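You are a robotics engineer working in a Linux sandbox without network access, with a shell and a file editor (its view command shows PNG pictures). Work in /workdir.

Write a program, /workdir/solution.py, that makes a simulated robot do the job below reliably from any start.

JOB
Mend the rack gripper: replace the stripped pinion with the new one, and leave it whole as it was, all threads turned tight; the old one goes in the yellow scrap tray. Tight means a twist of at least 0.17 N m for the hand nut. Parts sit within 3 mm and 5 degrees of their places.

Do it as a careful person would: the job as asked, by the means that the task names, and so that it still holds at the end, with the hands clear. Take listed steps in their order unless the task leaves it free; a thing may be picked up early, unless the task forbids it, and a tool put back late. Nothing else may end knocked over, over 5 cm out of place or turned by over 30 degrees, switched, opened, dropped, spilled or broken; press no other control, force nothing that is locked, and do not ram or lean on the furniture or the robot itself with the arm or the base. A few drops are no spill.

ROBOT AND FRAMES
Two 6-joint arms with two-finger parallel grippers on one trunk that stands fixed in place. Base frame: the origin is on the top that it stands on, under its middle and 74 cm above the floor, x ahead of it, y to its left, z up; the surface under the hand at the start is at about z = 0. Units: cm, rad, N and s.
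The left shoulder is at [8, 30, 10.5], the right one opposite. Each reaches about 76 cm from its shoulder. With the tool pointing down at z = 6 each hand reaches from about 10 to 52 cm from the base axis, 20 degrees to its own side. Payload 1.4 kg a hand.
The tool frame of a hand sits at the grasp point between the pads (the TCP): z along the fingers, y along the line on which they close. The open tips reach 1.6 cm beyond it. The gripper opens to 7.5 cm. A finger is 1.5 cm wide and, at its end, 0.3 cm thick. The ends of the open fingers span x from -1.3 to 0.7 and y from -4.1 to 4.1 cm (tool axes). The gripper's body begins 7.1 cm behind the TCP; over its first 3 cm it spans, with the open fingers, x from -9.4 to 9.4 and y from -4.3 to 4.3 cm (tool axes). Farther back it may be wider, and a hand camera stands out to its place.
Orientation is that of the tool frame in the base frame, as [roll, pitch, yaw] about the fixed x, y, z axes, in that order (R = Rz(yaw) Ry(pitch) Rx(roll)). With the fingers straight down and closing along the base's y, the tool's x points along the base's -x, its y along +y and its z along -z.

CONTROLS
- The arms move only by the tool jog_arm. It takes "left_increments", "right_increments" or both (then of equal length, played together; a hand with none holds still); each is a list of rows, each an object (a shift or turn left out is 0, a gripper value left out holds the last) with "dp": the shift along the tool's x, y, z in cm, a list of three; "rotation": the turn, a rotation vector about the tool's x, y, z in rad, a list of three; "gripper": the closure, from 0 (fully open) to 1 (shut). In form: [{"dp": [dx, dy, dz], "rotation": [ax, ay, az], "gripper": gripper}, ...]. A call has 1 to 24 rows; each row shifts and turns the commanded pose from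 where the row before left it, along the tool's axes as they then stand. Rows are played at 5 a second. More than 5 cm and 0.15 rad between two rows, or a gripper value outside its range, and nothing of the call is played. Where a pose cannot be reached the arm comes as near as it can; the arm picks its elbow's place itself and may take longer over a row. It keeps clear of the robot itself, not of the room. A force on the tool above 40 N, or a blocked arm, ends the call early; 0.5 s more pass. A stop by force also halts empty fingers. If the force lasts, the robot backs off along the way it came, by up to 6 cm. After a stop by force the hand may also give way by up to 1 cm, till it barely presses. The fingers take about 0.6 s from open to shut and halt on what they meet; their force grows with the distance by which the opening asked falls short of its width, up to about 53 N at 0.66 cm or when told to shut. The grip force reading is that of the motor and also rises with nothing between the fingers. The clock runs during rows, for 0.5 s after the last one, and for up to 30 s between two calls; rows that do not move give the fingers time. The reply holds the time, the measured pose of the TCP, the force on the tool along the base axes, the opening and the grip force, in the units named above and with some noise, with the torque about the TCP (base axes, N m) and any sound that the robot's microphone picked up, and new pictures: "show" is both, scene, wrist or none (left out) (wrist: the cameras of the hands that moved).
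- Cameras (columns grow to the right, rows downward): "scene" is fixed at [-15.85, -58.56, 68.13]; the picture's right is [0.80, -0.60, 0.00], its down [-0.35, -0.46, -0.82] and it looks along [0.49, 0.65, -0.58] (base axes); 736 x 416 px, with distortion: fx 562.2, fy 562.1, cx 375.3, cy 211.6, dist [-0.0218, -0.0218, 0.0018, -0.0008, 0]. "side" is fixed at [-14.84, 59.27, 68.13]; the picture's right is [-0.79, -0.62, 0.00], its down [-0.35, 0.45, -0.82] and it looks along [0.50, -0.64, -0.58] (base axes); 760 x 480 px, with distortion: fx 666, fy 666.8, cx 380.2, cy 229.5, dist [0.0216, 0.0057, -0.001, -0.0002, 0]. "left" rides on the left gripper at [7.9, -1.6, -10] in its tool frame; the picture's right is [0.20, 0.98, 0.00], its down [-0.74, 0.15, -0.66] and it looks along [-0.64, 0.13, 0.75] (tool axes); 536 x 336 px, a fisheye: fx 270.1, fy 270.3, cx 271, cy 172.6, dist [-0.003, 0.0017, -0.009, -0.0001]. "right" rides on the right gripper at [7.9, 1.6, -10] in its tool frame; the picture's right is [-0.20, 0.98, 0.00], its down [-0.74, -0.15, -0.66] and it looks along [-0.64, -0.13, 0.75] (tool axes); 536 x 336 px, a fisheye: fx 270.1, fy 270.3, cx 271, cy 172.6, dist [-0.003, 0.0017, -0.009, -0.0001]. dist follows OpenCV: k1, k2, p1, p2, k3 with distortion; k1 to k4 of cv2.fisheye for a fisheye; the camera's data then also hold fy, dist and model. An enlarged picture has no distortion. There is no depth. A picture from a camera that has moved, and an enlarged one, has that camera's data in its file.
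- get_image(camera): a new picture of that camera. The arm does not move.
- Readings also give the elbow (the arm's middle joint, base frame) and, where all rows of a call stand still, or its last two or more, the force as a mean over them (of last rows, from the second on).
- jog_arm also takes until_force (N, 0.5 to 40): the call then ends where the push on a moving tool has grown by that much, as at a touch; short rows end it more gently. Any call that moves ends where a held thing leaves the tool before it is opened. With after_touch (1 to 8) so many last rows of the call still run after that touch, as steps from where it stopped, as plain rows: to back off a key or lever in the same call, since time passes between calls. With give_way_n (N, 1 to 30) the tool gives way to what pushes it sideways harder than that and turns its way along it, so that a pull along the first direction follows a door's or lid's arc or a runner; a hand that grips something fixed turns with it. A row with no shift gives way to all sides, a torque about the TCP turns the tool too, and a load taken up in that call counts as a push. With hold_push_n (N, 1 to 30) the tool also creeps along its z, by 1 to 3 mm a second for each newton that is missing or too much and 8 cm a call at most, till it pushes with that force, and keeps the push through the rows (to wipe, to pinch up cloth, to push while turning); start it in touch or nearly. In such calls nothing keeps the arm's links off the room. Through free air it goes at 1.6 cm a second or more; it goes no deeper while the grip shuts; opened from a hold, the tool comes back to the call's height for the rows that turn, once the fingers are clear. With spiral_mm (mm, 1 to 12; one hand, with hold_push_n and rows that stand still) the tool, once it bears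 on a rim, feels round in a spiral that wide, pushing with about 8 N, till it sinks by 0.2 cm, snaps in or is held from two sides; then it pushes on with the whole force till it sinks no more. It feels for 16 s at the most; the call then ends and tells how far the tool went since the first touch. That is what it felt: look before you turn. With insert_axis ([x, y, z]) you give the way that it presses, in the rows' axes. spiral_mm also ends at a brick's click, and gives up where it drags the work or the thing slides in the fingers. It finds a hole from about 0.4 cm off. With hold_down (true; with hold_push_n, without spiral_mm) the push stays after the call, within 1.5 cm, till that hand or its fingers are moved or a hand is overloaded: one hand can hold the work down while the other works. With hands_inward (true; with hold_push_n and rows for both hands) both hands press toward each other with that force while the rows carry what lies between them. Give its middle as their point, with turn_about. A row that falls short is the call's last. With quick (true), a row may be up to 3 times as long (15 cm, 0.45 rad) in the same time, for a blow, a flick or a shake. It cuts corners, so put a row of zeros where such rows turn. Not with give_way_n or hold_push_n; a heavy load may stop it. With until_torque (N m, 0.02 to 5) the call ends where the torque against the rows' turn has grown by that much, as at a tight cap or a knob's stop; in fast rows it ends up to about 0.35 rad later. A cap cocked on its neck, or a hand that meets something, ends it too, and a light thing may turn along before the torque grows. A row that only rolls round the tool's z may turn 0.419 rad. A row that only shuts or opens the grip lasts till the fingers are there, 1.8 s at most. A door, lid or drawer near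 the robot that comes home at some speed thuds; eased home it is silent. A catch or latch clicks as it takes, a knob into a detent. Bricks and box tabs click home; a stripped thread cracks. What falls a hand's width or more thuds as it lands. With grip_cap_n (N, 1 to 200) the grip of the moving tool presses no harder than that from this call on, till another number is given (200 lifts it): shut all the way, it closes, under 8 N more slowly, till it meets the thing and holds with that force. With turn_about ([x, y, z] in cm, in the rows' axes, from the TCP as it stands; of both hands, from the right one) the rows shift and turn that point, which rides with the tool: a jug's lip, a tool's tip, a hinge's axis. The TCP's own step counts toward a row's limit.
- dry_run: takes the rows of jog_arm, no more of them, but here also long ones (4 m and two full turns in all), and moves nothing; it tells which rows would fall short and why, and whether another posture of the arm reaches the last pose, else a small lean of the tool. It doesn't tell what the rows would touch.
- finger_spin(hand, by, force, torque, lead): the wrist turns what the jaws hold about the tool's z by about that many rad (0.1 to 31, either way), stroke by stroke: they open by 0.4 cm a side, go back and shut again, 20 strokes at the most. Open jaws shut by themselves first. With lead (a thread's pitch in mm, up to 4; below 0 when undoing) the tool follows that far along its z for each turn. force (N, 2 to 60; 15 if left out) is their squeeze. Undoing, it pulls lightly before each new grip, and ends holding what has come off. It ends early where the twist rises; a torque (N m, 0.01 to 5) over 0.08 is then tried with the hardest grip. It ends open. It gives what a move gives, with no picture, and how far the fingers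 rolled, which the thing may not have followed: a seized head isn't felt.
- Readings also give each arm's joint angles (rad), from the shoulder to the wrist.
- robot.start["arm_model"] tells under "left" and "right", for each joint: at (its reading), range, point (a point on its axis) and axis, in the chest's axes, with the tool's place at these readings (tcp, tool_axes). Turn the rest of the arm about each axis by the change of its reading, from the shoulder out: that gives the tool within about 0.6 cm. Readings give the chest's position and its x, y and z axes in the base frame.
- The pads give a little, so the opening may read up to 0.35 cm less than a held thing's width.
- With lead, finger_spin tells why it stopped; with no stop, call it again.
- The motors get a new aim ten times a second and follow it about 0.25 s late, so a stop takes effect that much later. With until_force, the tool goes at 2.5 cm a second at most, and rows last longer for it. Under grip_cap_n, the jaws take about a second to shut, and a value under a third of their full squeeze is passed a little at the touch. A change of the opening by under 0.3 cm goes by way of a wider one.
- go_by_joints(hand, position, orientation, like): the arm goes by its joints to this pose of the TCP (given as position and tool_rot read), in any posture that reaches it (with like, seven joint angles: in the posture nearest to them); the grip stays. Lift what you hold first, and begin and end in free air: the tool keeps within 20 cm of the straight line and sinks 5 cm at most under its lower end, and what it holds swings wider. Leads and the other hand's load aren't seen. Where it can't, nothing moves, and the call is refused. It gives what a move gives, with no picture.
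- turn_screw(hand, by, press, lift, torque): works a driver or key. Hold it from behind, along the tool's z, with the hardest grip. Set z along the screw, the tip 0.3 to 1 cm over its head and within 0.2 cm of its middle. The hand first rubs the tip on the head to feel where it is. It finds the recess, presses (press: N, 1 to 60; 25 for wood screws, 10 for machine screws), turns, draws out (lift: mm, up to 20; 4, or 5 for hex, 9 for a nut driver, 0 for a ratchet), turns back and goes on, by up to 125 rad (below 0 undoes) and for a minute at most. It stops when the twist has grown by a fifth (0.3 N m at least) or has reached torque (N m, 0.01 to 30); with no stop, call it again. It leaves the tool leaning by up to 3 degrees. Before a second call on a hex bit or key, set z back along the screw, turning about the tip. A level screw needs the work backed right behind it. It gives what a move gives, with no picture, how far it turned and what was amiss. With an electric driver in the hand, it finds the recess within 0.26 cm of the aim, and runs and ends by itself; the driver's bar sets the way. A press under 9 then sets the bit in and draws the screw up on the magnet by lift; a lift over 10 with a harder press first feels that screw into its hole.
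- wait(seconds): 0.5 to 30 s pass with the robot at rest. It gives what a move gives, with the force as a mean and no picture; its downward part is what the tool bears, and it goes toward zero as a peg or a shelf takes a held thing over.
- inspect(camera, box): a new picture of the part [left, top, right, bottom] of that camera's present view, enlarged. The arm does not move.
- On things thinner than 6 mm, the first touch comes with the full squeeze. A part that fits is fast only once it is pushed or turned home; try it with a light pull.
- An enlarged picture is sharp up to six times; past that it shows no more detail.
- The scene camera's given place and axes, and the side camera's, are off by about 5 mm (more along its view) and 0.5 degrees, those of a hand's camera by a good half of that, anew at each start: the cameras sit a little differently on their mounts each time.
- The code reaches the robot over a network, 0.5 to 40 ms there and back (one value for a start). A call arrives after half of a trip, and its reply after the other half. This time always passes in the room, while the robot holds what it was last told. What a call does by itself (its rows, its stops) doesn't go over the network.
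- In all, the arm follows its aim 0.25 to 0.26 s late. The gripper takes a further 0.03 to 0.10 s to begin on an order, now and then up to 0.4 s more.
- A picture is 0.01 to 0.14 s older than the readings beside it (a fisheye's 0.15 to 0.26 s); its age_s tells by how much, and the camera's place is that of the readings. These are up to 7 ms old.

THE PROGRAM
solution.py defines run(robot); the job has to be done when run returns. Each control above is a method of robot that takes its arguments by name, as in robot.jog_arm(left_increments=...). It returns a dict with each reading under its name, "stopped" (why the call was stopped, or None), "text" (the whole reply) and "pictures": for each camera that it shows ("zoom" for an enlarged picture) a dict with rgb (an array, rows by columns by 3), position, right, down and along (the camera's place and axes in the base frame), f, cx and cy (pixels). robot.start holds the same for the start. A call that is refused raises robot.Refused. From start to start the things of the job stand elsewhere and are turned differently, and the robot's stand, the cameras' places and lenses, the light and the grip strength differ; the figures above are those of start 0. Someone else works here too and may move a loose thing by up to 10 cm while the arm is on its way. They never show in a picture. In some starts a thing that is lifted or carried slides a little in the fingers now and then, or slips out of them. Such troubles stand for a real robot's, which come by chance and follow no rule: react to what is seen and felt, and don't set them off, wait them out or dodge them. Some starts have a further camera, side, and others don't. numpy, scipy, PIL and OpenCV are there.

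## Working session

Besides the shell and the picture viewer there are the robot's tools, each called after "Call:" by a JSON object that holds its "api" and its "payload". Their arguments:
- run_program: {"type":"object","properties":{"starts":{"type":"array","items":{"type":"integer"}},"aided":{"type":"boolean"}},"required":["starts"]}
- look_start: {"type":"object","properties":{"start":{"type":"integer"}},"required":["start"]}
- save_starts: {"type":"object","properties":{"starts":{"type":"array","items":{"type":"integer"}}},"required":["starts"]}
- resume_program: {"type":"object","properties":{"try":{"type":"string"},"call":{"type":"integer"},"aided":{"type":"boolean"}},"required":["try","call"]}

Start 0 reads:
clock: 0.0
left_position: [39.67, 29.56, 12.15]
left_tool_rot: [-3.136, -0.005, 3.141]
left_force: [0.6, -0.6, 0.2]
left_moment: [-0.03, -0.01, 0.02]
left_opening: 7.5
left_grasp_force: 0.1
left_joint angles: [0.009, 0.431, 0.0, 1.314, 1.401, 1.566, 0.009]
left_elbow: [18.99, 29.91, 34.51]
right_position: [39.65, -29.55, 12.47]
right_tool_rot: [3.135, -0.017, 3.14]
right_force: [-0.7, 0.4, 0.7]
right_moment: [-0.04, 0.01, 0.0]
right_opening: 7.5
right_grasp_force: 0.1
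right_joint angles: [0.009, 0.443, 0.0, 1.286, 1.429, 1.564, 0.01]
right_elbow: [19.3, -29.91, 34.41]
chest position: [-0.01, -0.02, 10.48]
chest axes: [[1.0, 0.0, 0.0], [0.0, 1.0, 0.0], [0.0, 0.0, 1.0]]
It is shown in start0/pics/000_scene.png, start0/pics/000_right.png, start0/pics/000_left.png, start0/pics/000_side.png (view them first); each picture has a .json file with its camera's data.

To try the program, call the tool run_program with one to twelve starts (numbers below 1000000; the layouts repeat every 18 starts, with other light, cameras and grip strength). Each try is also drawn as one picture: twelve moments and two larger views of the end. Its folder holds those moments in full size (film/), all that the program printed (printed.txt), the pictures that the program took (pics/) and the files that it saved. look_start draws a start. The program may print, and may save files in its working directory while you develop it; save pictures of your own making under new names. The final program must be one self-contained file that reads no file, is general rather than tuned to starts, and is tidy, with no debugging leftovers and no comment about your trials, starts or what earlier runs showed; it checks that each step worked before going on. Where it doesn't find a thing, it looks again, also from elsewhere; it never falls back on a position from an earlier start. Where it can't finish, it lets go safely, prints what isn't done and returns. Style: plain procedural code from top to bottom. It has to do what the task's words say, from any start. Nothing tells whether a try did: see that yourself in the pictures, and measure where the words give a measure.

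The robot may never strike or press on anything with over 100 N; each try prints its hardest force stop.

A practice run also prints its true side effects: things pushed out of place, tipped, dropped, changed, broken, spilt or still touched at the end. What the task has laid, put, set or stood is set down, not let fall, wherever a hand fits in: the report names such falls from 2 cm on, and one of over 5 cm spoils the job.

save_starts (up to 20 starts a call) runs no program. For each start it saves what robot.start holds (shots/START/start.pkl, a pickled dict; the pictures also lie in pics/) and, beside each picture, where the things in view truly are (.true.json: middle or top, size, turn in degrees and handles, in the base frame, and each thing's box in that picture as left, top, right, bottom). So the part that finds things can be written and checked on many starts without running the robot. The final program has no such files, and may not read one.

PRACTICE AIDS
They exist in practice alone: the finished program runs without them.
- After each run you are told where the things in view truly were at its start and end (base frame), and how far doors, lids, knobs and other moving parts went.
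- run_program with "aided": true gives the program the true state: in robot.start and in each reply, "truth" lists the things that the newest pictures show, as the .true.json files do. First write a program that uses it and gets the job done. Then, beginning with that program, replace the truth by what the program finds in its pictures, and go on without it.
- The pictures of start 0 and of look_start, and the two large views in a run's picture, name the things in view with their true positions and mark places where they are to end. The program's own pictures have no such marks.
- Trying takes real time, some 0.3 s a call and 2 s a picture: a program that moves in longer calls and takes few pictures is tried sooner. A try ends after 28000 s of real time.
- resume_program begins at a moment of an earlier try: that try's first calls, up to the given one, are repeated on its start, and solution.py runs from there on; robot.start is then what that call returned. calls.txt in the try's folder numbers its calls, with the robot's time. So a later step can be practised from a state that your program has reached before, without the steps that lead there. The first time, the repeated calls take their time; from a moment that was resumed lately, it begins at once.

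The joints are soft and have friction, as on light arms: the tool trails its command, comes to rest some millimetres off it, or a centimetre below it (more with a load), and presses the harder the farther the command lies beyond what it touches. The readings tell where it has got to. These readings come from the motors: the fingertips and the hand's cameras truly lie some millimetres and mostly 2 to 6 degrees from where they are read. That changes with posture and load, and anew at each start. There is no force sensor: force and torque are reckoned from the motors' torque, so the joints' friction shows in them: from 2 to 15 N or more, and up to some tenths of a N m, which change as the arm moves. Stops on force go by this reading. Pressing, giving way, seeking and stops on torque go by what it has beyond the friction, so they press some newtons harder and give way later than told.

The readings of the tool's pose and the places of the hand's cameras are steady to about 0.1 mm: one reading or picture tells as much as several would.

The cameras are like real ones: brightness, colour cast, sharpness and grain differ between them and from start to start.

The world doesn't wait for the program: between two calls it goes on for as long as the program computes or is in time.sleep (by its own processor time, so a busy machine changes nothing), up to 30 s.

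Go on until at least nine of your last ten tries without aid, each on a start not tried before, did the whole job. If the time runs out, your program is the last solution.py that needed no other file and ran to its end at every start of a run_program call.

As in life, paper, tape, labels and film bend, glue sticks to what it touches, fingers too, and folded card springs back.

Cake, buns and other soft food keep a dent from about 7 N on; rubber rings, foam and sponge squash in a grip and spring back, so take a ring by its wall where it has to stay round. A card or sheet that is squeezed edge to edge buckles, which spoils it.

```bash
cd /workdir; ls -laR . | head -50; for f in start0/pics/*.json; do echo $f; cat $f; echo; done; nproc; free -g; python3 -c "import cv2, numpy, scipy; print(cv2.__version__, numpy.__version__, scipy.__version__)"; pip list 2>/dev/null
```

```text
.:
total 16
drwxr-xr-x  4 agent agent 4096 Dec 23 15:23 .
drwxr-xr-x 22 root  root  4096 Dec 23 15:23 ..
drwxr-xr-x  2 agent agent 4096 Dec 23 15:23 pics
drwxr-xr-x  3 agent agent 4096 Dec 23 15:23 start0

./pics:
total 8
drwxr-xr-x 2 agent agent 4096 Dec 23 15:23 .
drwxr-xr-x 4 agent agent 4096 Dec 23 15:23 ..

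./start0:
total 12
drwxr-xr-x 3 agent agent 4096 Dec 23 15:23 .
drwxr-xr-x 4 agent agent 4096 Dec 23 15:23 ..
drwxr-xr-x 2 agent agent 4096 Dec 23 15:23 pics

./start0/pics:
total 1500
drwxr-xr-x 2 agent agent   4096 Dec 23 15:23 .
drwxr-xr-x 3 agent agent   4096 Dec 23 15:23 ..
-rw-r--r-- 1 agent agent    271 Jan  1  1970 000_left.json
-rw-r--r-- 1 agent agent 275751 Jan  1  1970 000_left.png
-rw-r--r-- 1 agent agent    271 Jan  1  1970 000_right.json
-rw-r--r-- 1 agent agent 246917 Jan  1  1970 000_right.png
-rw-r--r-- 1 agent agent    277 Jan  1  1970 000_scene.json
-rw-r--r-- 1 agent agent 473503 Jan  1  1970 000_scene.png
-rw-r--r-- 1 agent agent    273 Jan  1  1970 000_side.json
-rw-r--r-- 1 agent agent 505603 Jan  1  1970 000_side.png
start0/pics/000_left.json
{"position": [31.89, 27.89, 22.16], "right": [-0.2021, 0.9794, -0.0037], "down": [0.742, 0.1555, 0.6521], "along": [0.6391, 0.1289, -0.7582], "f": 270.1, "cx": 271.0, "cy": 172.6, "fy": 270.3, "dist": [-0.003, 0.0017, -0.009, -0.0001], "model": "fisheye", "age_s": 0.188}
start0/pics/000_right.json
{"position": [31.92, -28.03, 22.63], "right": [0.2049, 0.9788, 0.0039], "down": [0.7492, -0.1594, 0.643], "along": [0.6299, -0.1287, -0.766], "f": 270.1, "cx": 271.0, "cy": 172.6, "fy": 270.3, "dist": [-0.003, 0.0017, -0.009, -0.0001], "model": "fisheye", "age_s": 0.206}
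start0/pics/000_scene.json
{"position": [-15.85, -58.56, 68.13], "right": [0.7973, -0.6036, 0.0], "down": [-0.3476, -0.4592, -0.8175], "along": [0.4934, 0.6518, -0.5759], "f": 562.2, "cx": 375.3, "cy": 211.6, "fy": 562.1, "dist": [-0.0218, -0.0218, 0.0018, -0.0008, 0], "model": "radial", "age_s": 0.114}
start0/pics/000_side.json
{"position": [-14.84, 59.27, 68.13], "right": [-0.7883, -0.6153, 0.0], "down": [-0.3543, 0.454, -0.8175], "along": [0.503, -0.6445, -0.5759], "f": 666.0, "cx": 380.2, "cy": 229.5, "fy": 666.8, "dist": [0.0216, 0.0057, -0.001, -0.0002, 0], "model": "radial", "age_s": 0.101}
2
               total        used        free      shared  buff/cache   available
Mem:               3           0           3           0           0           3
Swap:              0           0           0
4.12.0 2.3.5 1.16.1
```

View /workdir/start0/pics/000_scene.png

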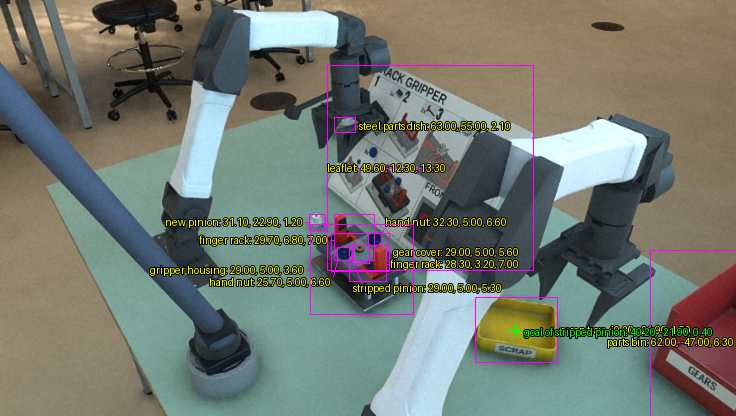

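View /workdir/start0/pics/000_side.png

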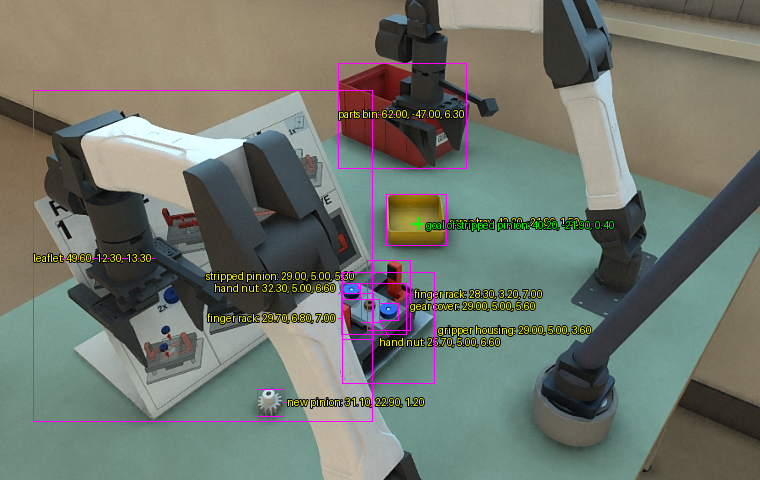

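View /workdir/start0/pics/000_left.png

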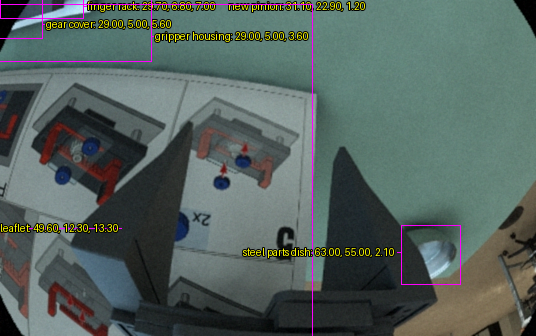

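View /workdir/start0/pics/000_right.png

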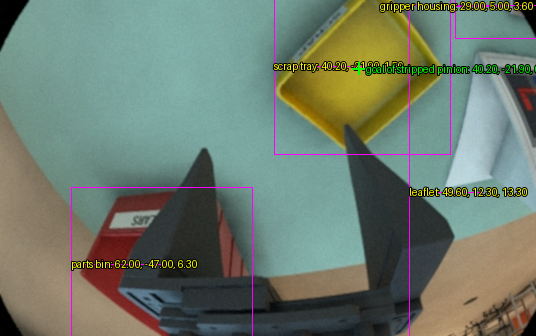

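Call:
{"api": "save_starts", "payload": {"starts": [0,1,2,3,4,5,6,7,8,9,10,11,12,13,14,15,16,17]}}

```text
shots/0: start.pkl, pics/000_scene.true.json, pics/000_right.true.json, pics/000_left.true.json, pics/000_side.true.json
shots/1: start.pkl, pics/000_scene.true.json, pics/000_right.true.json, pics/000_left.true.json, pics/000_side.true.json
shots/2: start.pkl, pics/000_scene.true.json, pics/000_right.true.json, pics/000_left.true.json, pics/000_side.true.json
shots/3: start.pkl, pics/000_scene.true.json, pics/000_right.true.json, pics/000_left.true.json, pics/000_side.true.json
shots/4: start.pkl, pics/000_scene.true.json, pics/000_right.true.json, pics/000_left.true.json, pics/000_side.true.json
shots/5: start.pkl, pics/000_scene.true.json, pics/000_right.true.json, pics/000_left.true.json, pics/000_side.true.json
shots/6: start.pkl, pics/000_scene.true.json, pics/000_right.true.json, pics/000_left.true.json, pics/000_side.true.json
shots/7: start.pkl, pics/000_scene.true.json, pics/000_right.true.json, pics/000_left.true.json, pics/000_side.true.json
shots/8: start.pkl, pics/000_scene.true.json, pics/000_right.true.json, pics/000_left.true.json, pics/000_side.true.json
shots/9: start.pkl, pics/000_scene.true.json, pics/000_right.true.json, pics/000_left.true.json, pics/000_side.true.json
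shots/10: start.pkl, pics/000_scene.true.json, pics/000_right.true.json, pics/000_left.true.json, pics/000_side.true.json
shots/11: start.pkl, pics/000_scene.true.json, pics/000_right.true.json, pics/000_left.true.json, pics/000_side.true.json
shots/12: start.pkl, pics/000_scene.true.json, pics/000_right.true.json, pics/000_left.true.json, pics/000_side.true.json
shots/13: start.pkl, pics/000_scene.true.json, pics/000_right.true.json, pics/000_left.true.json, pics/000_side.true.json
shots/14: start.pkl, pics/000_scene.true.json, pics/000_right.true.json, pics/000_left.true.json, pics/000_side.true.json
shots/15: start.pkl, pics/000_scene.true.json, pics/000_right.true.json, pics/000_left.true.json, pics/000_side.true.json
shots/16: start.pkl, pics/000_scene.true.json, pics/000_right.true.json, pics/000_left.true.json, pics/000_side.true.json
shots/17: start.pkl, pics/000_scene.true.json, pics/000_right.true.json, pics/000_left.true.json, pics/000_side.true.json
```

```bash
cd /workdir; ls shots/0 shots/0/pics; cat shots/0/pics/000_scene.true.json; echo; python3 -c "
import pickle
d=pickle.load(open('shots/0/start.pkl','rb'))
for k,v in d.items():
    if k=='pictures':
        for c,p in v.items(): print(c,{kk:(vv if kk!='rgb' else vv.shape) for kk,vv in p.items()})
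    else: print(k,':',v)
"
```

```text
shots/0:
pics
start.pkl

shots/0/pics:
000_left.json
000_left.png
000_left.true.json
000_right.json
000_right.png
000_right.true.json
000_scene.json
000_scene.png
000_scene.true.json
000_side.json
000_side.png
000_side.true.json
{"time_s": 0.0, "things": [{"name": "finger rack", "centre": [29.7, 6.8, 7.0], "size": [9.2, 3.2, 5.8], "yaw": -90.0, "tilt": 0, "foot_top_z": [4.1, 9.9], "box": [334, 214, 374, 260]}, {"name": "finger rack", "centre": [28.3, 3.2, 7.0], "size": [9.2, 3.2, 5.8], "yaw": 90.0, "tilt": 0, "foot_top_z": [4.1, 9.9], "box": [349, 245, 386, 281]}, {"name": "new pinion", "centre": [31.1, 22.9, 1.2], "size": [3.1, 3.2, 2.4], "yaw": -179.0, "tilt": 0, "foot_top_z": [0.0, 2.4], "box": [309, 214, 325, 230]}, {"name": "gear cover", "centre": [29.0, 5.0, 5.6], "size": [5.6, 8.8, 0.8], "yaw": -90.0, "tilt": 0, "foot_top_z": [5.2, 6.0], "box": [331, 233, 389, 271]}, {"name": "hand nut", "centre": [25.7, 5.0, 6.6], "size": [2.5, 2.5, 1.3], "yaw": -90.0, "tilt": 0, "foot_top_z": [6.0, 7.3], "box": [337, 247, 352, 260]}, {"name": "hand nut", "centre": [32.3, 5.0, 6.6], "size": [2.5, 2.5, 1.3], "yaw": -90.0, "tilt": 0, "foot_top_z": [6.0, 7.3], "box": [368, 233, 381, 245]}, {"name": "stripped pinion", "centre": [29.0, 5.0, 5.3], "size": [3.1, 3.2, 2.4], "yaw": -90.0, "tilt": 0, "foot_top_z": [4.1, 6.5], "box": [353, 245, 369, 263]}, {"name": "yellow scrap tray", "top": [40.2, -21.9, 0.4], "size": [11.2, 9.2], "yaw": -51.0}, {"name": "scrap tray", "centre": [40.2, -21.9, 1.5], "size": [12.0, 10.0, 3.0], "yaw": -51.0, "tilt": 0, "foot_top_z": [0.0, 3.0], "box": [475, 297, 557, 362]}, {"name": "leaflet", "centre": [49.6, 12.3, 13.3], "size": [42.0, 19.3, 26.5], "yaw": -92.0, "tilt": 0, "foot_top_z": [0.0, 26.5], "box": [327, 65, 533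, 270]}, {"name": "gripper housing", "centre": [29.0, 5.0, 3.6], "size": [17.0, 11.0, 7.2], "yaw": -90.0, "tilt": 0, "foot_top_z": [0.0, 7.2], "box": [310, 224, 413, 314]}, {"name": "parts bin", "centre": [62.0, -47.0, 6.3], "size": [15.0, 23.5, 12.5], "yaw": -94.0, "tilt": 0, "foot_top_z": [0.0, 12.5], "handles": [[50.6, -46.2, 6.5]], "box": [650, 250, 756, 428]}, {"name": "steel parts dish", "centre": [63.0, 55.0, 2.1], "size": [15.0, 14.6, 4.2], "yaw": -90.0, "tilt": 0, "foot_top_z": [0.0, 4.2], "box": [334, 117, 355, 132]}]}
stopped : None
text : clock: 0.0
left_position: [39.67, 29.56, 12.15]
left_tool_rot: [-3.136, -0.005, 3.141]
left_force: [0.6, -0.6, 0.2]
left_moment: [-0.03, -0.01, 0.02]
left_opening: 7.5
left_grasp_force: 0.1
left_joint angles: [0.009, 0.431, 0.0, 1.314, 1.401, 1.566, 0.009]
left_elbow: [18.99, 29.91, 34.51]
right_position: [39.65, -29.55, 12.47]
right_tool_rot: [3.135, -0.017, 3.14]
right_force: [-0.7, 0.4, 0.7]
right_moment: [-0.04, 0.01, 0.0]
right_opening: 7.5
right_grasp_force: 0.1
right_joint angles: [0.009, 0.443, 0.0, 1.286, 1.429, 1.564, 0.01]
right_elbow: [19.3, -29.91, 34.41]
chest position: [-0.01, -0.02, 10.48]
chest axes: [[1.0, 0.0, 0.0], [0.0, 1.0, 0.0], [0.0, 0.0, 1.0]]
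clock : 0.0
left_position : [39.67, 29.56, 12.15]
left_tool_rot : [-3.136, -0.005, 3.141]
left_force : [0.6, -0.6, 0.2]
left_moment : [-0.03, -0.01, 0.02]
left_opening : 7.5
left_grasp_force : 0.1
left_joint angles : [0.009, 0.431, 0.0, 1.314, 1.401, 1.566, 0.009]
left_elbow : [18.99, 29.91, 34.51]
right_position : [39.65, -29.55, 12.47]
right_tool_rot : [3.135, -0.017, 3.14]
right_force : [-0.7, 0.4, 0.7]
right_moment : [-0.04, 0.01, 0.0]
right_opening : 7.5
right_grasp_force : 0.1
right_joint angles : [0.009, 0.443, 0.0, 1.286, 1.429, 1.564, 0.01]
right_elbow : [19.3, -29.91, 34.41]
chest position : [-0.01, -0.02, 10.48]
chest axes : [[1.0, 0.0, 0.0], [0.0, 1.0, 0.0], [0.0, 0.0, 1.0]]
scene {'position': array([-15.85, -58.56,  68.13]), 'right': array([ 0.7973, -0.6036,  0.    ]), 'down': array([-0.3476, -0.4592, -0.8175]), 'along': array([ 0.4934,  0.6518, -0.5759]), 'f': 562.2, 'cx': 375.3, 'cy': 211.6, 'fy': 562.1, 'dist': array([-0.0218, -0.0218,  0.0018, -0.0008,  0.    ]), 'model': 'radial', 'age_s': 0.114, 'rgb': (416, 736, 3)}
right {'position': array([ 31.92, -28.03,  22.63]), 'right': array([0.2049, 0.9788, 0.0039]), 'down': array([ 0.7492, -0.1594,  0.643 ]), 'along': array([ 0.6299, -0.1287, -0.766 ]), 'f': 270.1, 'cx': 271.0, 'cy': 172.6, 'fy': 270.3, 'dist': array([-0.003 ,  0.0017, -0.009 , -0.0001]), 'model': 'fisheye', 'age_s': 0.206, 'rgb': (336, 536, 3)}
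left {'position': array([31.89, 27.89, 22.16]), 'right': array([-0.2021,  0.9794, -0.0037]), 'down': array([0.742 , 0.1555, 0.6521]), 'along': array([ 0.6391,  0.1289, -0.7582]), 'f': 270.1, 'cx': 271.0, 'cy': 172.6, 'fy': 270.3, 'dist': array([-0.003 ,  0.0017, -0.009 , -0.0001]), 'model': 'fisheye', 'age_s': 0.188, 'rgb': (336, 536, 3)}
side {'position': array([-14.84,  59.27,  68.13]), 'right': array([-0.7883, -0.6153,  0.    ]), 'down': array([-0.3543,  0.454 , -0.8175]), 'along': array([ 0.503 , -0.6445, -0.5759]), 'f': 666.0, 'cx': 380.2, 'cy': 229.5, 'fy': 666.8, 'dist': array([ 0.0216,  0.0057, -0.001 , -0.0002,  0.    ]), 'model': 'radial', 'age_s': 0.101, 'rgb': (480, 760, 3)}
arm_model : {'left': {'at': [0.00908, 0.43145, 0.0, 1.31353, 1.40202, 1.56556, 0.00908], 'range': [[-2.58309, 3.01942], [-1.53589, 2.05949], [0.0, 0.0], [0.03491, 3.05433], [-1.53589, 1.53589], [0.03491, 3.10669], [-2.05949, 2.05949]], 'point': [[6.0, 30.0, -4.09], [8.0, 29.98, 0.0], [8.0, 29.98, 0.0], [19.04, 29.88, 23.98], [44.21, 29.65, 25.65], [48.12, 29.62, 18.23], [44.15, 29.64, 14.72]], 'axis': [[0.0, 0.0, -1.0], [0.0091, 1.0, 0.0], [0.0, 0.0, 0.0], [0.0091, 1.0, 0.0], [0.0091, 1.0, 0.0], [0.9999, -0.0091, -0.0054], [0.0055, 0.0053, 1.0]], 'slides': [False, False, False, False, False, False, False], 'tcp': [39.68, 29.57, 1.64], 'tool_axes': [[-1.0, 0.0001, 0.0055], [0.0, 1.0, -0.0053], [-0.0055, -0.0053, -1.0]]}, 'right': {'at': [0.00838, 0.44331, 0.0, 1.28631, 1.4289, 1.56347, 0.0096], 'range': [[-2.58309, 3.01942], [-1.53589, 2.05949], [0.0, 0.0], [0.03491, 3.05433], [-1.53589, 1.53589], [0.03491, 3.10669], [-2.05949, 2.05949]], 'point': [[6.0, -30.0, -4.09], [8.0, -29.98, 0.0], [8.0, -29.98, 0.0], [19.32, -29.88, 23.85], [44.46, -29.67, 25.9], [48.29, -29.64, 18.44], [44.28, -29.65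, 14.97]], 'axis': [[0.0, 0.0, 1.0], [-0.0085, 1.0, 0.0], [0.0, 0.0, 0.0], [-0.0085, 1.0, 0.0], [-0.0085, 1.0, 0.0], [-0.9998, -0.0085, 0.017], [-0.017, 0.0071, -0.9998]], 'slides': [False, False, False, False, False, False, False], 'tcp': [39.65, -29.55, 1.95], 'tool_axes': [[-0.9999, 0.0012, 0.017], [0.0013, 1.0, 0.0071], [-0.017, 0.0071, -0.9998]]}}
```

```bash
cd /workdir; python3 -c "
import json,glob,pickle
for s in range(18):
    T={}
    for c in ['scene','side','left','right']:
        try: d=json.load(open(f'shots/{s}/pics/000_{c}.true.json'))
        except: continue
        for t in d['things']:
            T[(t['name'],tuple(t.get('centre',t.get('top'))))]=t
    d=pickle.load(open(f'shots/{s}/start.pkl','rb'))
    print('==',s,[k for k in ['scene','side'] if k in d.get('pictures',d)], d['left_position'],d['right_position'], d['chest position'])
    for k,t in sorted(T.items()):
        if t['name'] in ('yellow scrap tray',): continue
        print('   ',t['name'],k[1],t['size'],t['yaw'])
" | head -120; python3 -c "
import pickle
d=pickle.load(open('/workdir/shots/0/start.pkl','rb'));print(d.keys())"
```

```text
== 0 ['scene', 'side'] [39.67, 29.56, 12.15] [39.65, -29.55, 12.47] [-0.01, -0.02, 10.48]
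    finger rack (28.3, 3.2, 7.0) [9.2, 3.2, 5.8] 90.0
    finger rack (29.7, 6.8, 7.0) [9.2, 3.2, 5.8] -90.0
    gear cover (29.0, 5.0, 5.6) [5.6, 8.8, 0.8] -90.0
    gripper housing (29.0, 5.0, 3.6) [17.0, 11.0, 7.2] -90.0
    hand nut (25.7, 5.0, 6.6) [2.5, 2.5, 1.3] -90.0
    hand nut (32.3, 5.0, 6.6) [2.5, 2.5, 1.3] -90.0
    leaflet (49.6, 12.3, 13.3) [42.0, 19.3, 26.5] -92.0
    new pinion (31.1, 22.9, 1.2) [3.1, 3.2, 2.4] -179.0
    parts bin (62.0, -47.0, 6.3) [15.0, 23.5, 12.5] -94.0
    scrap tray (40.2, -21.9, 1.5) [12.0, 10.0, 3.0] -51.0
    steel parts dish (63.0, 55.0, 2.1) [15.0, 14.6, 4.2] -90.0
    stripped pinion (29.0, 5.0, 5.3) [3.1, 3.2, 2.4] -90.0
== 1 ['scene', 'side'] [39.26, 29.6, 12.13] [39.75, -29.57, 12.43] [-0.02, 0.0, 10.5]
    finger rack (23.3, -6.8, 7.0) [9.2, 3.2, 5.8] 90.0
    finger rack (24.7, -3.2, 7.0) [9.2, 3.2, 5.8] -90.0
    gear cover (24.0, -5.0, 5.6) [5.6, 8.8, 0.8] -90.0
    gripper housing (24.0, -5.0, 3.6) [17.0, 11.0, 7.2] -90.0
    hand nut (20.7, -5.0, 6.6) [2.5, 2.5, 1.3] -90.0
    hand nut (27.3, -5.0, 6.6) [2.5, 2.5, 1.3] -90.0
    leaflet (53.7, -4.2, 13.3) [42.0, 19.3, 26.5] -88.0
    new pinion (35.0, -2.5, 1.2) [3.1, 3.2, 2.4] -37.0
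    parts bin (57.0, -57.0, 6.3) [15.0, 23.5, 12.5] -94.0
    scrap tray (30.2, -26.9, 1.5) [12.0, 10.0, 3.0] -94.0
    steel parts dish (58.0, 45.0, 2.1) [15.0, 14.6, 4.2] -90.0
    stripped pinion (24.0, -5.0, 5.3) [3.1, 3.2, 2.4] -90.0
== 2 ['scene', 'side'] [39.62, 29.58, 12.09] [39.84, -29.58, 12.43] [0.01, 0.0, 10.52]
    finger rack (28.3, 3.2, 7.0) [9.2, 3.2, 5.8] 90.0
    finger rack (29.7, 6.8, 7.0) [9.2, 3.2, 5.8] -90.0
    gear cover (29.0, 5.0, 5.6) [5.6, 8.8, 0.8] -90.0
    gripper housing (29.0, 5.0, 3.6) [17.0, 11.0, 7.2] -90.0
    hand nut (25.7, 5.0, 6.6) [2.5, 2.5, 1.3] -90.0
    hand nut (32.3, 5.0, 6.6) [2.5, 2.5, 1.3] -90.0
    leaflet (51.1, -1.7, 13.3) [42.0, 19.3, 26.5] -93.0
    new pinion (18.5, 20.0, 1.2) [3.1, 3.2, 2.4] -143.0
    parts bin (62.0, -47.0, 6.3) [15.0, 23.5, 12.5] -94.0
    scrap tray (16.7, -17.2, 1.5) [12.0, 10.0, 3.0] -67.0
    steel parts dish (63.0, 55.0, 2.1) [15.0, 14.6, 4.2] -90.0
    stripped pinion (29.0, 5.0, 5.3) [3.1, 3.2, 2.4] -90.0
== 3 ['scene', 'side'] [39.79, 29.51, 11.42] [30.45, -29.59, 12.72] [-0.01, -0.02, 10.51]
    finger rack (23.3, -1.8, 7.0) [9.2, 3.2, 5.8] 90.0
    finger rack (24.7, 1.8, 7.0) [9.2, 3.2, 5.8] -90.0
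    gear cover (24.0, 0.0, 5.6) [5.6, 8.8, 0.8] -90.0
    gripper housing (24.0, 0.0, 3.6) [17.0, 11.0, 7.2] -90.0
    hand nut (20.7, 0.0, 6.6) [2.5, 2.5, 1.3] -90.0
    hand nut (27.3, 0.0, 6.6) [2.5, 2.5, 1.3] -90.0
    leaflet (46.1, -11.8, 13.3) [42.0, 19.3, 26.5] -90.0
    new pinion (0.7, 19.0, 1.2) [3.1, 3.2, 2.4] 170.0
    parts bin (57.0, -52.0, 6.3) [15.0, 23.5, 12.5] -94.0
    scrap tray (18.4, -20.3, 1.5) [12.0, 10.0, 3.0] -79.0
    steel parts dish (58.0, 50.0, 2.1) [15.0, 14.6, 4.2] -90.0
    stripped pinion (24.0, 0.0, 5.3) [3.1, 3.2, 2.4] -90.0
== 4 ['scene', 'side'] [39.71, 29.51, 12.05] [39.64, -29.54, 12.43] [-0.0, 0.0, 10.48]
    finger rack (28.3, 3.2, 7.0) [9.2, 3.2, 5.8] 90.0
    finger rack (29.7, 6.8, 7.0) [9.2, 3.2, 5.8] -90.0
    gear cover (29.0, 5.0, 5.6) [5.6, 8.8, 0.8] -90.0
    gripper housing (29.0, 5.0, 3.6) [17.0, 11.0, 7.2] -90.0
    hand nut (25.7, 5.0, 6.6) [2.5, 2.5, 1.3] -90.0
    hand nut (32.3, 5.0, 6.6) [2.5, 2.5, 1.3] -90.0
    leaflet (55.9, -0.2, 13.3) [42.0, 19.3, 26.5] -96.0
    new pinion (33.2, 19.6, 1.2) [3.1, 3.2, 2.4] -124.0
    parts bin (62.0, -47.0, 6.3) [15.0, 23.5, 12.5] -94.0
    scrap tray (21.6, -21.1, 1.5) [12.0, 10.0, 3.0] -100.0
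    steel parts dish (63.0, 55.0, 2.1) [15.0, 14.6, 4.2] -90.0
    stripped pinion (29.0, 5.0, 5.3) [3.1, 3.2, 2.4] -90.0
== 5 ['scene', 'side'] [39.75, 29.52, 10.86] [39.67, -29.58, 12.48] [0.01, 0.02, 10.49]
    finger rack (23.3, -6.8, 7.0) [9.2, 3.2, 5.8] 90.0
    finger rack (24.7, -3.2, 7.0) [9.2, 3.2, 5.8] -90.0
    gear cover (24.0, -5.0, 5.6) [5.6, 8.8, 0.8] -90.0
    gripper housing (24.0, -5.0, 3.6) [17.0, 11.0, 7.2] -90.0
    hand nut (20.7, -5.0, 6.6) [2.5, 2.5, 1.3] -90.0
    hand nut (27.3, -5.0, 6.6) [2.5, 2.5, 1.3] -90.0
    leaflet (57.2, -5.3, 13.3) [42.0, 19.3, 26.5] -92.0
    new pinion (14.3, 14.0, 1.2) [3.1, 3.2, 2.4] 67.0
    parts bin (57.0, -57.0, 6.3) [15.0, 23.5, 12.5] -94.0
    scrap tray (23.6, -35.0, 1.5) [12.0, 10.0, 3.0] -120.0
    steel parts dish (58.0, 45.0, 2.1) [15.0, 14.6, 4.2] -90.0
    stripped pinion (24.0, -5.0, 5.3) [3.1, 3.2, 2.4] -90.0
== 6 ['scene', 'side'] [39.75, 29.57, 12.59] [39.69, -29.56, 12.48] [0.01, 0.0, 10.49]
    finger rack (28.3, 13.2, 7.0) [9.2, 3.2, 5.8] 90.0
    finger rack (29.7, 16.8, 7.0) [9.2, 3.2, 5.8] -90.0
    gear cover (29.0, 15.0, 5.6) [5.6, 8.8, 0.8] -90.0
    gripper housing (29.0, 15.0, 3.6) [17.0, 11.0, 7.2] -90.0
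    hand nut (25.7, 15.0, 6.6) [2.5, 2.5, 1.3] -90.0
    hand nut (32.3, 15.0, 6.6) [2.5, 2.5, 1.3] -90.0
    leaflet (60.2, 6.6, 13.3) [42.0, 19.3, 26.5] -87.0
    new pinion (26.7, 33.3, 1.2) [3.1, 3.2, 2.4] 23.0
    parts bin (62.0, -37.0, 6.3) [15.0, 23.5, 12.5] -94.0
    scrap tray (16.8, -7.8, 1.5) [12.0, 10.0, 3.0] -120.0
    steel parts dish (63.0, 65.0, 2.1) [15.0, 14.6, 4.2] -90.0
    stripped pinion (29.0, 15.0, 5.3) [3.1, 3.2, 2.4] -90.0
== 7 ['scene', 'side'] [38.73, 22.12, 12.76] [39.67, -29.51, 12.42] [-0.01, -0.01, 10.51]
    finger rack (28.3, 3.2, 7.0) [9.2, 3.2, 5.8] 90.0
    finger rack (29.7, 6.8, 7.0) [9.2, 3.2, 5.8] -90.0
    gear cover (29.0, 5.0, 5.6) [5.6, 8.8, 0.8] -90.0
    gripper housing (29.0, 5.0, 3.6) [17.0, 11.0, 7.2] -90.0
    hand nut (25.7, 5.0, 6.6) [2.5, 2.5, 1.3] -90.0
    hand nut (32.3, 5.0, 6.6) [2.5, 2.5, 1.3] -90.0
    leaflet (48.1, 12.3, 13.3) [42.0, 19.3, 26.5] -90.0
    new pinion (29.7, 20.4, 1.2) [3.1, 3.2, 2.4] -108.0
    parts bin (62.0, -47.0, 6.3) [15.0, 23.5, 12.5] -94.0
    scrap tray (31.3, -25.7, 1.5) [12.0, 10.0, 3.0] -109.0
    steel parts dish (63.0, 55.0, 2.1) [15.0, 14.6, 4.2] -90.0
    stripped pinion (29.0, 5.0, 5.3) [3.1, 3.2, 2.4] -90.0
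== 8 ['scene', 'side'] [39.67, 29.51, 11.86] [39.89, -29.51, 12.38] [-0.0, -0.0, 10.51]
    finger rack (28.3, 3.2, 7.0) [9.2, 3.2, 5.8] 90.0
    finger rack (29.7, 6.8, 7.0) [9.2, 3.2, 5.8] -90.0
    gear cover (29.0, 5.0, 5.6) [5.6, 8.8, 0.8] -90.0
    gripper housing (29.0, 5.0, 3.6) [17.0, 11.0, 7.2] -90.0
    hand nut (25.7, 5.0, 6.6) [2.5, 2.5, 1.3] -90.0
    hand nut (32.3, 5.0, 6.6) [2.5, 2.5, 1.3] -90.0
    leaflet (54.1, -3.9, 13.3) [42.0, 19.3, 26.5] -85.0
    new pinion (29.6, 24.4, 1.2) [3.1, 3.2, 2.4] -21.0
    parts bin (62.0, -47.0, 6.3) [15.0, 23.5, 12.5] -94.0
    scrap tray (27.7, -24.8, 1.5) [12.0, 10.0, 3.0] -82.0
    steel parts dish (63.0, 55.0, 2.1) [15.0, 14.6, 4.2] -90.0
    stripped pinion (29.0, 5.0, 5.3) [3.1, 3.2, 2.4] -90.0
== 9 ['scene', 'side'] [39.73, 29.57, 12.76] [39.69, -29.62, 12.42] [0.01, 0.0, 10.51]
    finger rack (28.3, -16.8, 7.0) [9.2, 3.2, 5.8] 90.0
    finger rack (29.7, -13.2, 7.0) [9.2, 3.2, 5.8] -90.0
dict_keys(['stopped', 'text', 'clock', 'left_position', 'left_tool_rot', 'left_force', 'left_moment', 'left_opening', 'left_grasp_force', 'left_joint angles', 'left_elbow', 'right_position', 'right_tool_rot', 'right_force', 'right_moment', 'right_opening', 'right_grasp_force', 'right_joint angles', 'right_elbow', 'chest position', 'chest axes', 'pictures', 'arm_model'])Exception ignored on flushing sys.stdout:
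BrokenPipeError: [Errno 32] Broken pipe
```

```bash
cd /workdir; mkdir -p v; python3 -c "
import cv2,numpy as np
ims=[cv2.resize(cv2.imread(f'shots/{s}/pics/000_scene.png'),(640,362)) for s in range(18)]
for i,im in enumerate(ims): cv2.putText(im,str(i),(5,25),0,1,(0,255,255),2)
for k in range(2):
    cv2.imwrite(f'v/scenes{k}.png',np.vstack([np.hstack(ims[k*9+r*3:k*9+r*3+3]) for r in range(3)]))
"
```

```text
(no output)
```

View /workdir/v/scenes0.png

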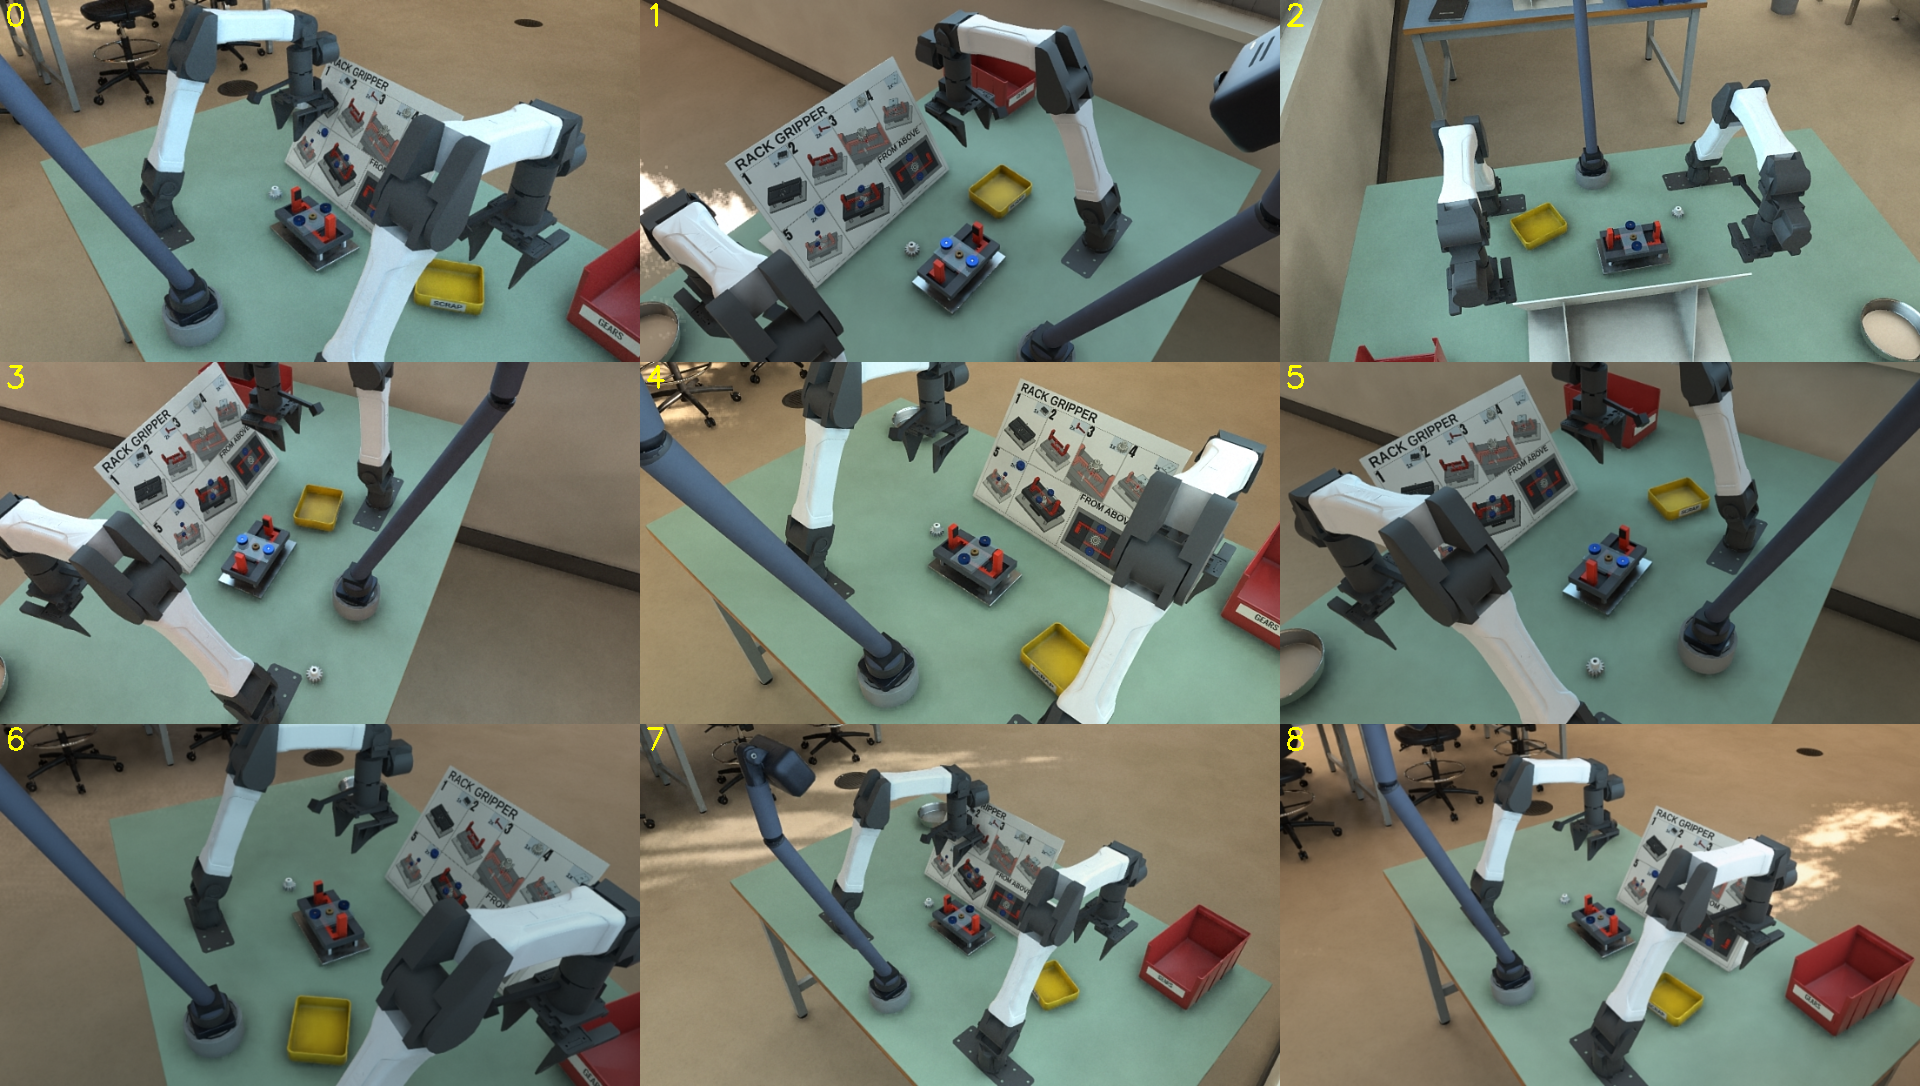

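View /workdir/v/scenes1.png

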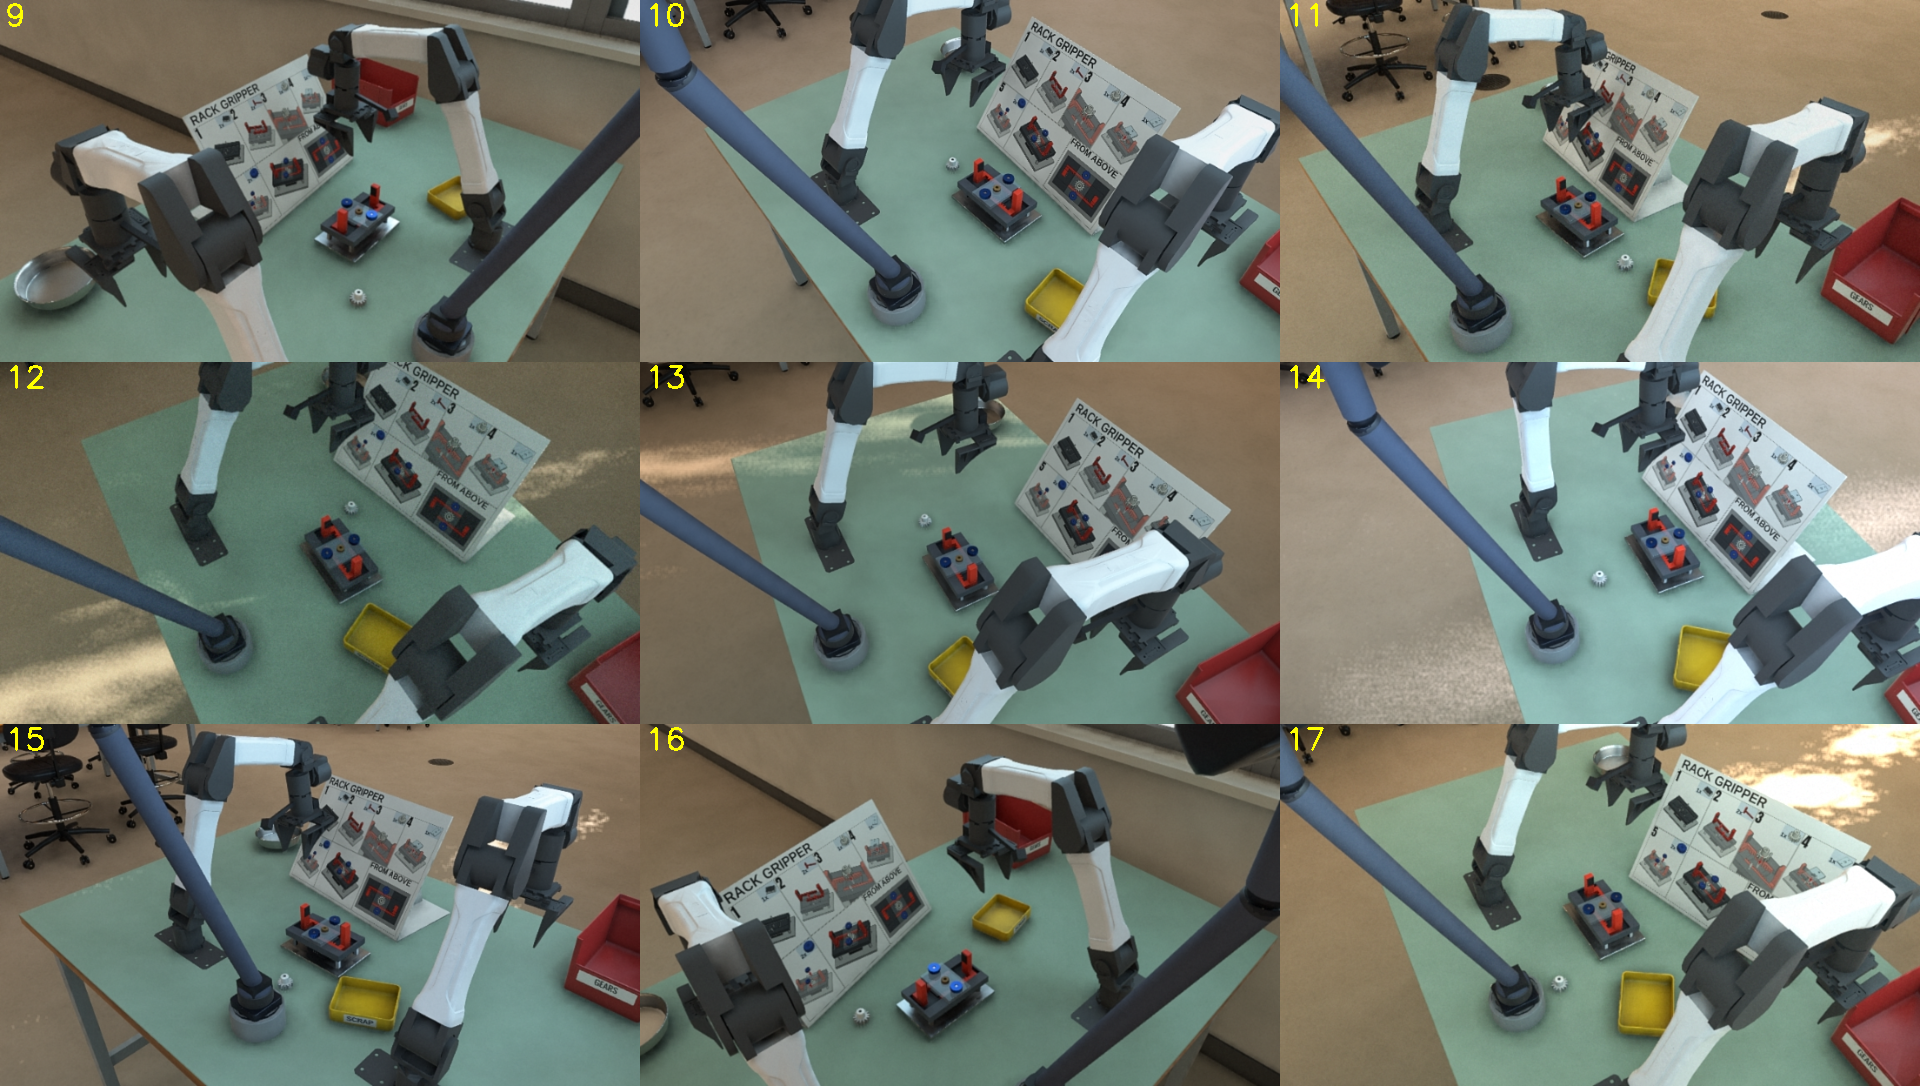

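```bash
cd /workdir; cat > summ.py <<'E'
import json,glob,pickle,sys
for s in map(int,sys.argv[1:]):
    T={}
    for c in ['scene','side','left','right']:
        try: d=json.load(open(f'shots/{s}/pics/000_{c}.true.json'))
        except: continue
        for t in d['things']:
            T[t['name']]=t
    d=pickle.load(open(f'shots/{s}/start.pkl','rb'))
    g=lambda n:(tuple(T[n]['centre'][:2]),T[n]['yaw']) if n in T else None
    print(s,'side' in d['pictures'],'H',g('gripper housing'),'P',g('new pinion'),'T',g('scrap tray'),'L',g('leaflet'),'hands',d['left_position'],d['right_position'], d['pictures']['scene']['position'])
E
python3 summ.py $(seq 0 17)
```

```text
0 True H ((29.0, 5.0), -90.0) P ((31.1, 22.9), -179.0) T ((40.2, -21.9), -51.0) L ((49.6, 12.3), -92.0) hands [39.67, 29.56, 12.15] [39.65, -29.55, 12.47] [-15.85 -58.56  68.13]
1 True H ((24.0, -5.0), -90.0) P ((35.0, -2.5), -37.0) T ((30.2, -26.9), -94.0) L ((53.7, -4.2), -88.0) hands [39.26, 29.6, 12.13] [39.75, -29.57, 12.43] [-13.09  35.84  86.34]
2 True H ((29.0, 5.0), -90.0) P ((18.5, 20.0), -143.0) T ((16.7, -17.2), -67.0) L ((51.1, -1.7), -93.0) hands [39.62, 29.58, 12.09] [39.84, -29.58, 12.43] [102.68 -16.77  97.6 ]
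3 True H ((24.0, 0.0), -90.0) P ((0.7, 19.0), 170.0) T ((18.4, -20.3), -79.0) L ((46.1, -11.8), -90.0) hands [39.79, 29.51, 11.42] [30.45, -29.59, 12.72] [-17.73  51.56  86.57]
4 True H ((29.0, 5.0), -90.0) P ((33.2, 19.6), -124.0) T ((21.6, -21.1), -100.0) L ((55.9, -0.2), -96.0) hands [39.71, 29.51, 12.05] [39.64, -29.54, 12.43] [-23.25 -36.63  73.04]
5 True H ((24.0, -5.0), -90.0) P ((14.3, 14.0), 67.0) T ((23.6, -35.0), -120.0) L ((57.2, -5.3), -92.0) hands [39.75, 29.52, 10.86] [39.67, -29.58, 12.48] [-14.09  52.66  73.94]
6 True H ((29.0, 15.0), -90.0) P ((26.7, 33.3), 23.0) T ((16.8, -7.8), -120.0) L ((60.2, 6.6), -87.0) hands [39.75, 29.57, 12.59] [39.69, -29.56, 12.48] [ -2.72 -54.19  73.08]
7 True H ((29.0, 5.0), -90.0) P ((29.7, 20.4), -108.0) T ((31.3, -25.7), -109.0) L ((48.1, 12.3), -90.0) hands [38.73, 22.12, 12.76] [39.67, -29.51, 12.42] [-38.39 -69.3   97.83]
8 True H ((29.0, 5.0), -90.0) P ((29.6, 24.4), -21.0) T ((27.7, -24.8), -82.0) L ((54.1, -3.9), -85.0) hands [39.67, 29.51, 11.86] [39.89, -29.51, 12.38] [-31.85 -80.05  84.  ]
9 True H ((29.0, -15.0), -90.0) P ((17.3, 0.5), 137.0) T ((17.5, -39.6), -103.0) L ((55.5, -16.8), -84.0) hands [39.73, 29.57, 12.76] [39.69, -29.62, 12.42] [-18.28  52.79  71.06]
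10 True H ((29.0, 5.0), -90.0) P ((30.2, 21.1), 64.0) T ((21.6, -21.4), -82.0) L ((50.8, 6.1), -97.0) hands [39.79, 29.87, 11.32] [39.51, -29.58, 12.53] [-19.23 -42.22  76.14]
11 True H ((29.0, 10.0), -90.0) P ((28.7, -4.9), -47.0) T ((32.1, -17.1), -56.0) L ((51.1, 23.1), -97.0) hands [39.18, 29.56, 11.92] [39.88, -29.54, 12.36] [-20.16 -53.68  68.79]
12 True H ((29.0, 5.0), -90.0) P ((39.1, 16.2), 125.0) T ((26.2, -14.4), -65.0) L ((57.4, 13.3), -79.0) hands [39.7, 29.56, 12.16] [39.75, -29.54, 12.42] [  0.24 -38.25  84.25]
13 True H ((29.0, 5.0), -90.0) P ((29.1, 23.7), -11.0) T ((18.9, -17.3), -75.0) L ((62.6, -2.1), -88.0) hands [39.6, 29.59, 12.11] [39.68, -29.58, 12.5] [  1.8  -49.41  80.57]
14 True H ((29.0, 10.0), -90.0) P ((13.8, 10.0), 110.0) T ((24.0, -15.8), -126.0) L ((48.2, 15.8), -84.0) hands [30.4, 29.62, 13.86] [39.65, -29.55, 12.42] [ -9.9  -48.22  83.64]
15 True H ((24.0, 5.0), -90.0) P ((10.5, 3.8), -121.0) T ((15.7, -12.6), -64.0) L ((50.2, 14.3), -99.0) hands [39.87, 29.52, 12.05] [39.74, -29.57, 12.7] [-39.6  -52.72  64.87]
16 True H ((29.0, -5.0), -90.0) P ((36.8, 10.1), -26.0) T ((38.4, -30.8), -77.0) L ((56.7, 1.5), -74.0) hands [39.85, 29.6, 11.44] [39.78, -29.49, 12.47] [-22.56  36.33  77.82]
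17 True H ((24.0, 10.0), -90.0) P ((8.9, 0.6), -100.0) T ((20.9, -12.0), -125.0) L ((51.2, 1.6), -75.0) hands [39.74, 29.55, 11.98] [39.32, -29.58, 12.8] [ -9.9  -49.3   81.78]
```

```bash
cd /workdir; cat > solution.py <<'E'
import numpy as np, cv2
def save(n,r,k='zoom'):
    p=r['pictures'][k]
    cv2.imwrite(n+'.png',p['rgb'][:,:,::-1])
    print(n,{a:(b if a!='rgb' else b.shape) for a,b in p.items()})
def run(robot):
    print(robot.start.get('truth'))
    r=robot.inspect(camera='scene',box=[90,50,360,330]); save('a_leaflet',r); print(r['text'])
    r=robot.inspect(camera='scene',box=[300,245,430,370]); save('a_grip',r)
    r=robot.inspect(camera='scene',box=[280,150,370,240]); save('a_above',r)
    r=robot.inspect(camera='scene',box=[230,100,330,200]); save('a_34',r)
    r=robot.inspect(camera='scene',box=[180,200,300,320]); save('a_5',r)
    r=robot.inspect(camera='scene',box=[290,265,335,305]); save('a_pin',r)
E
```

```text
(no output)
```

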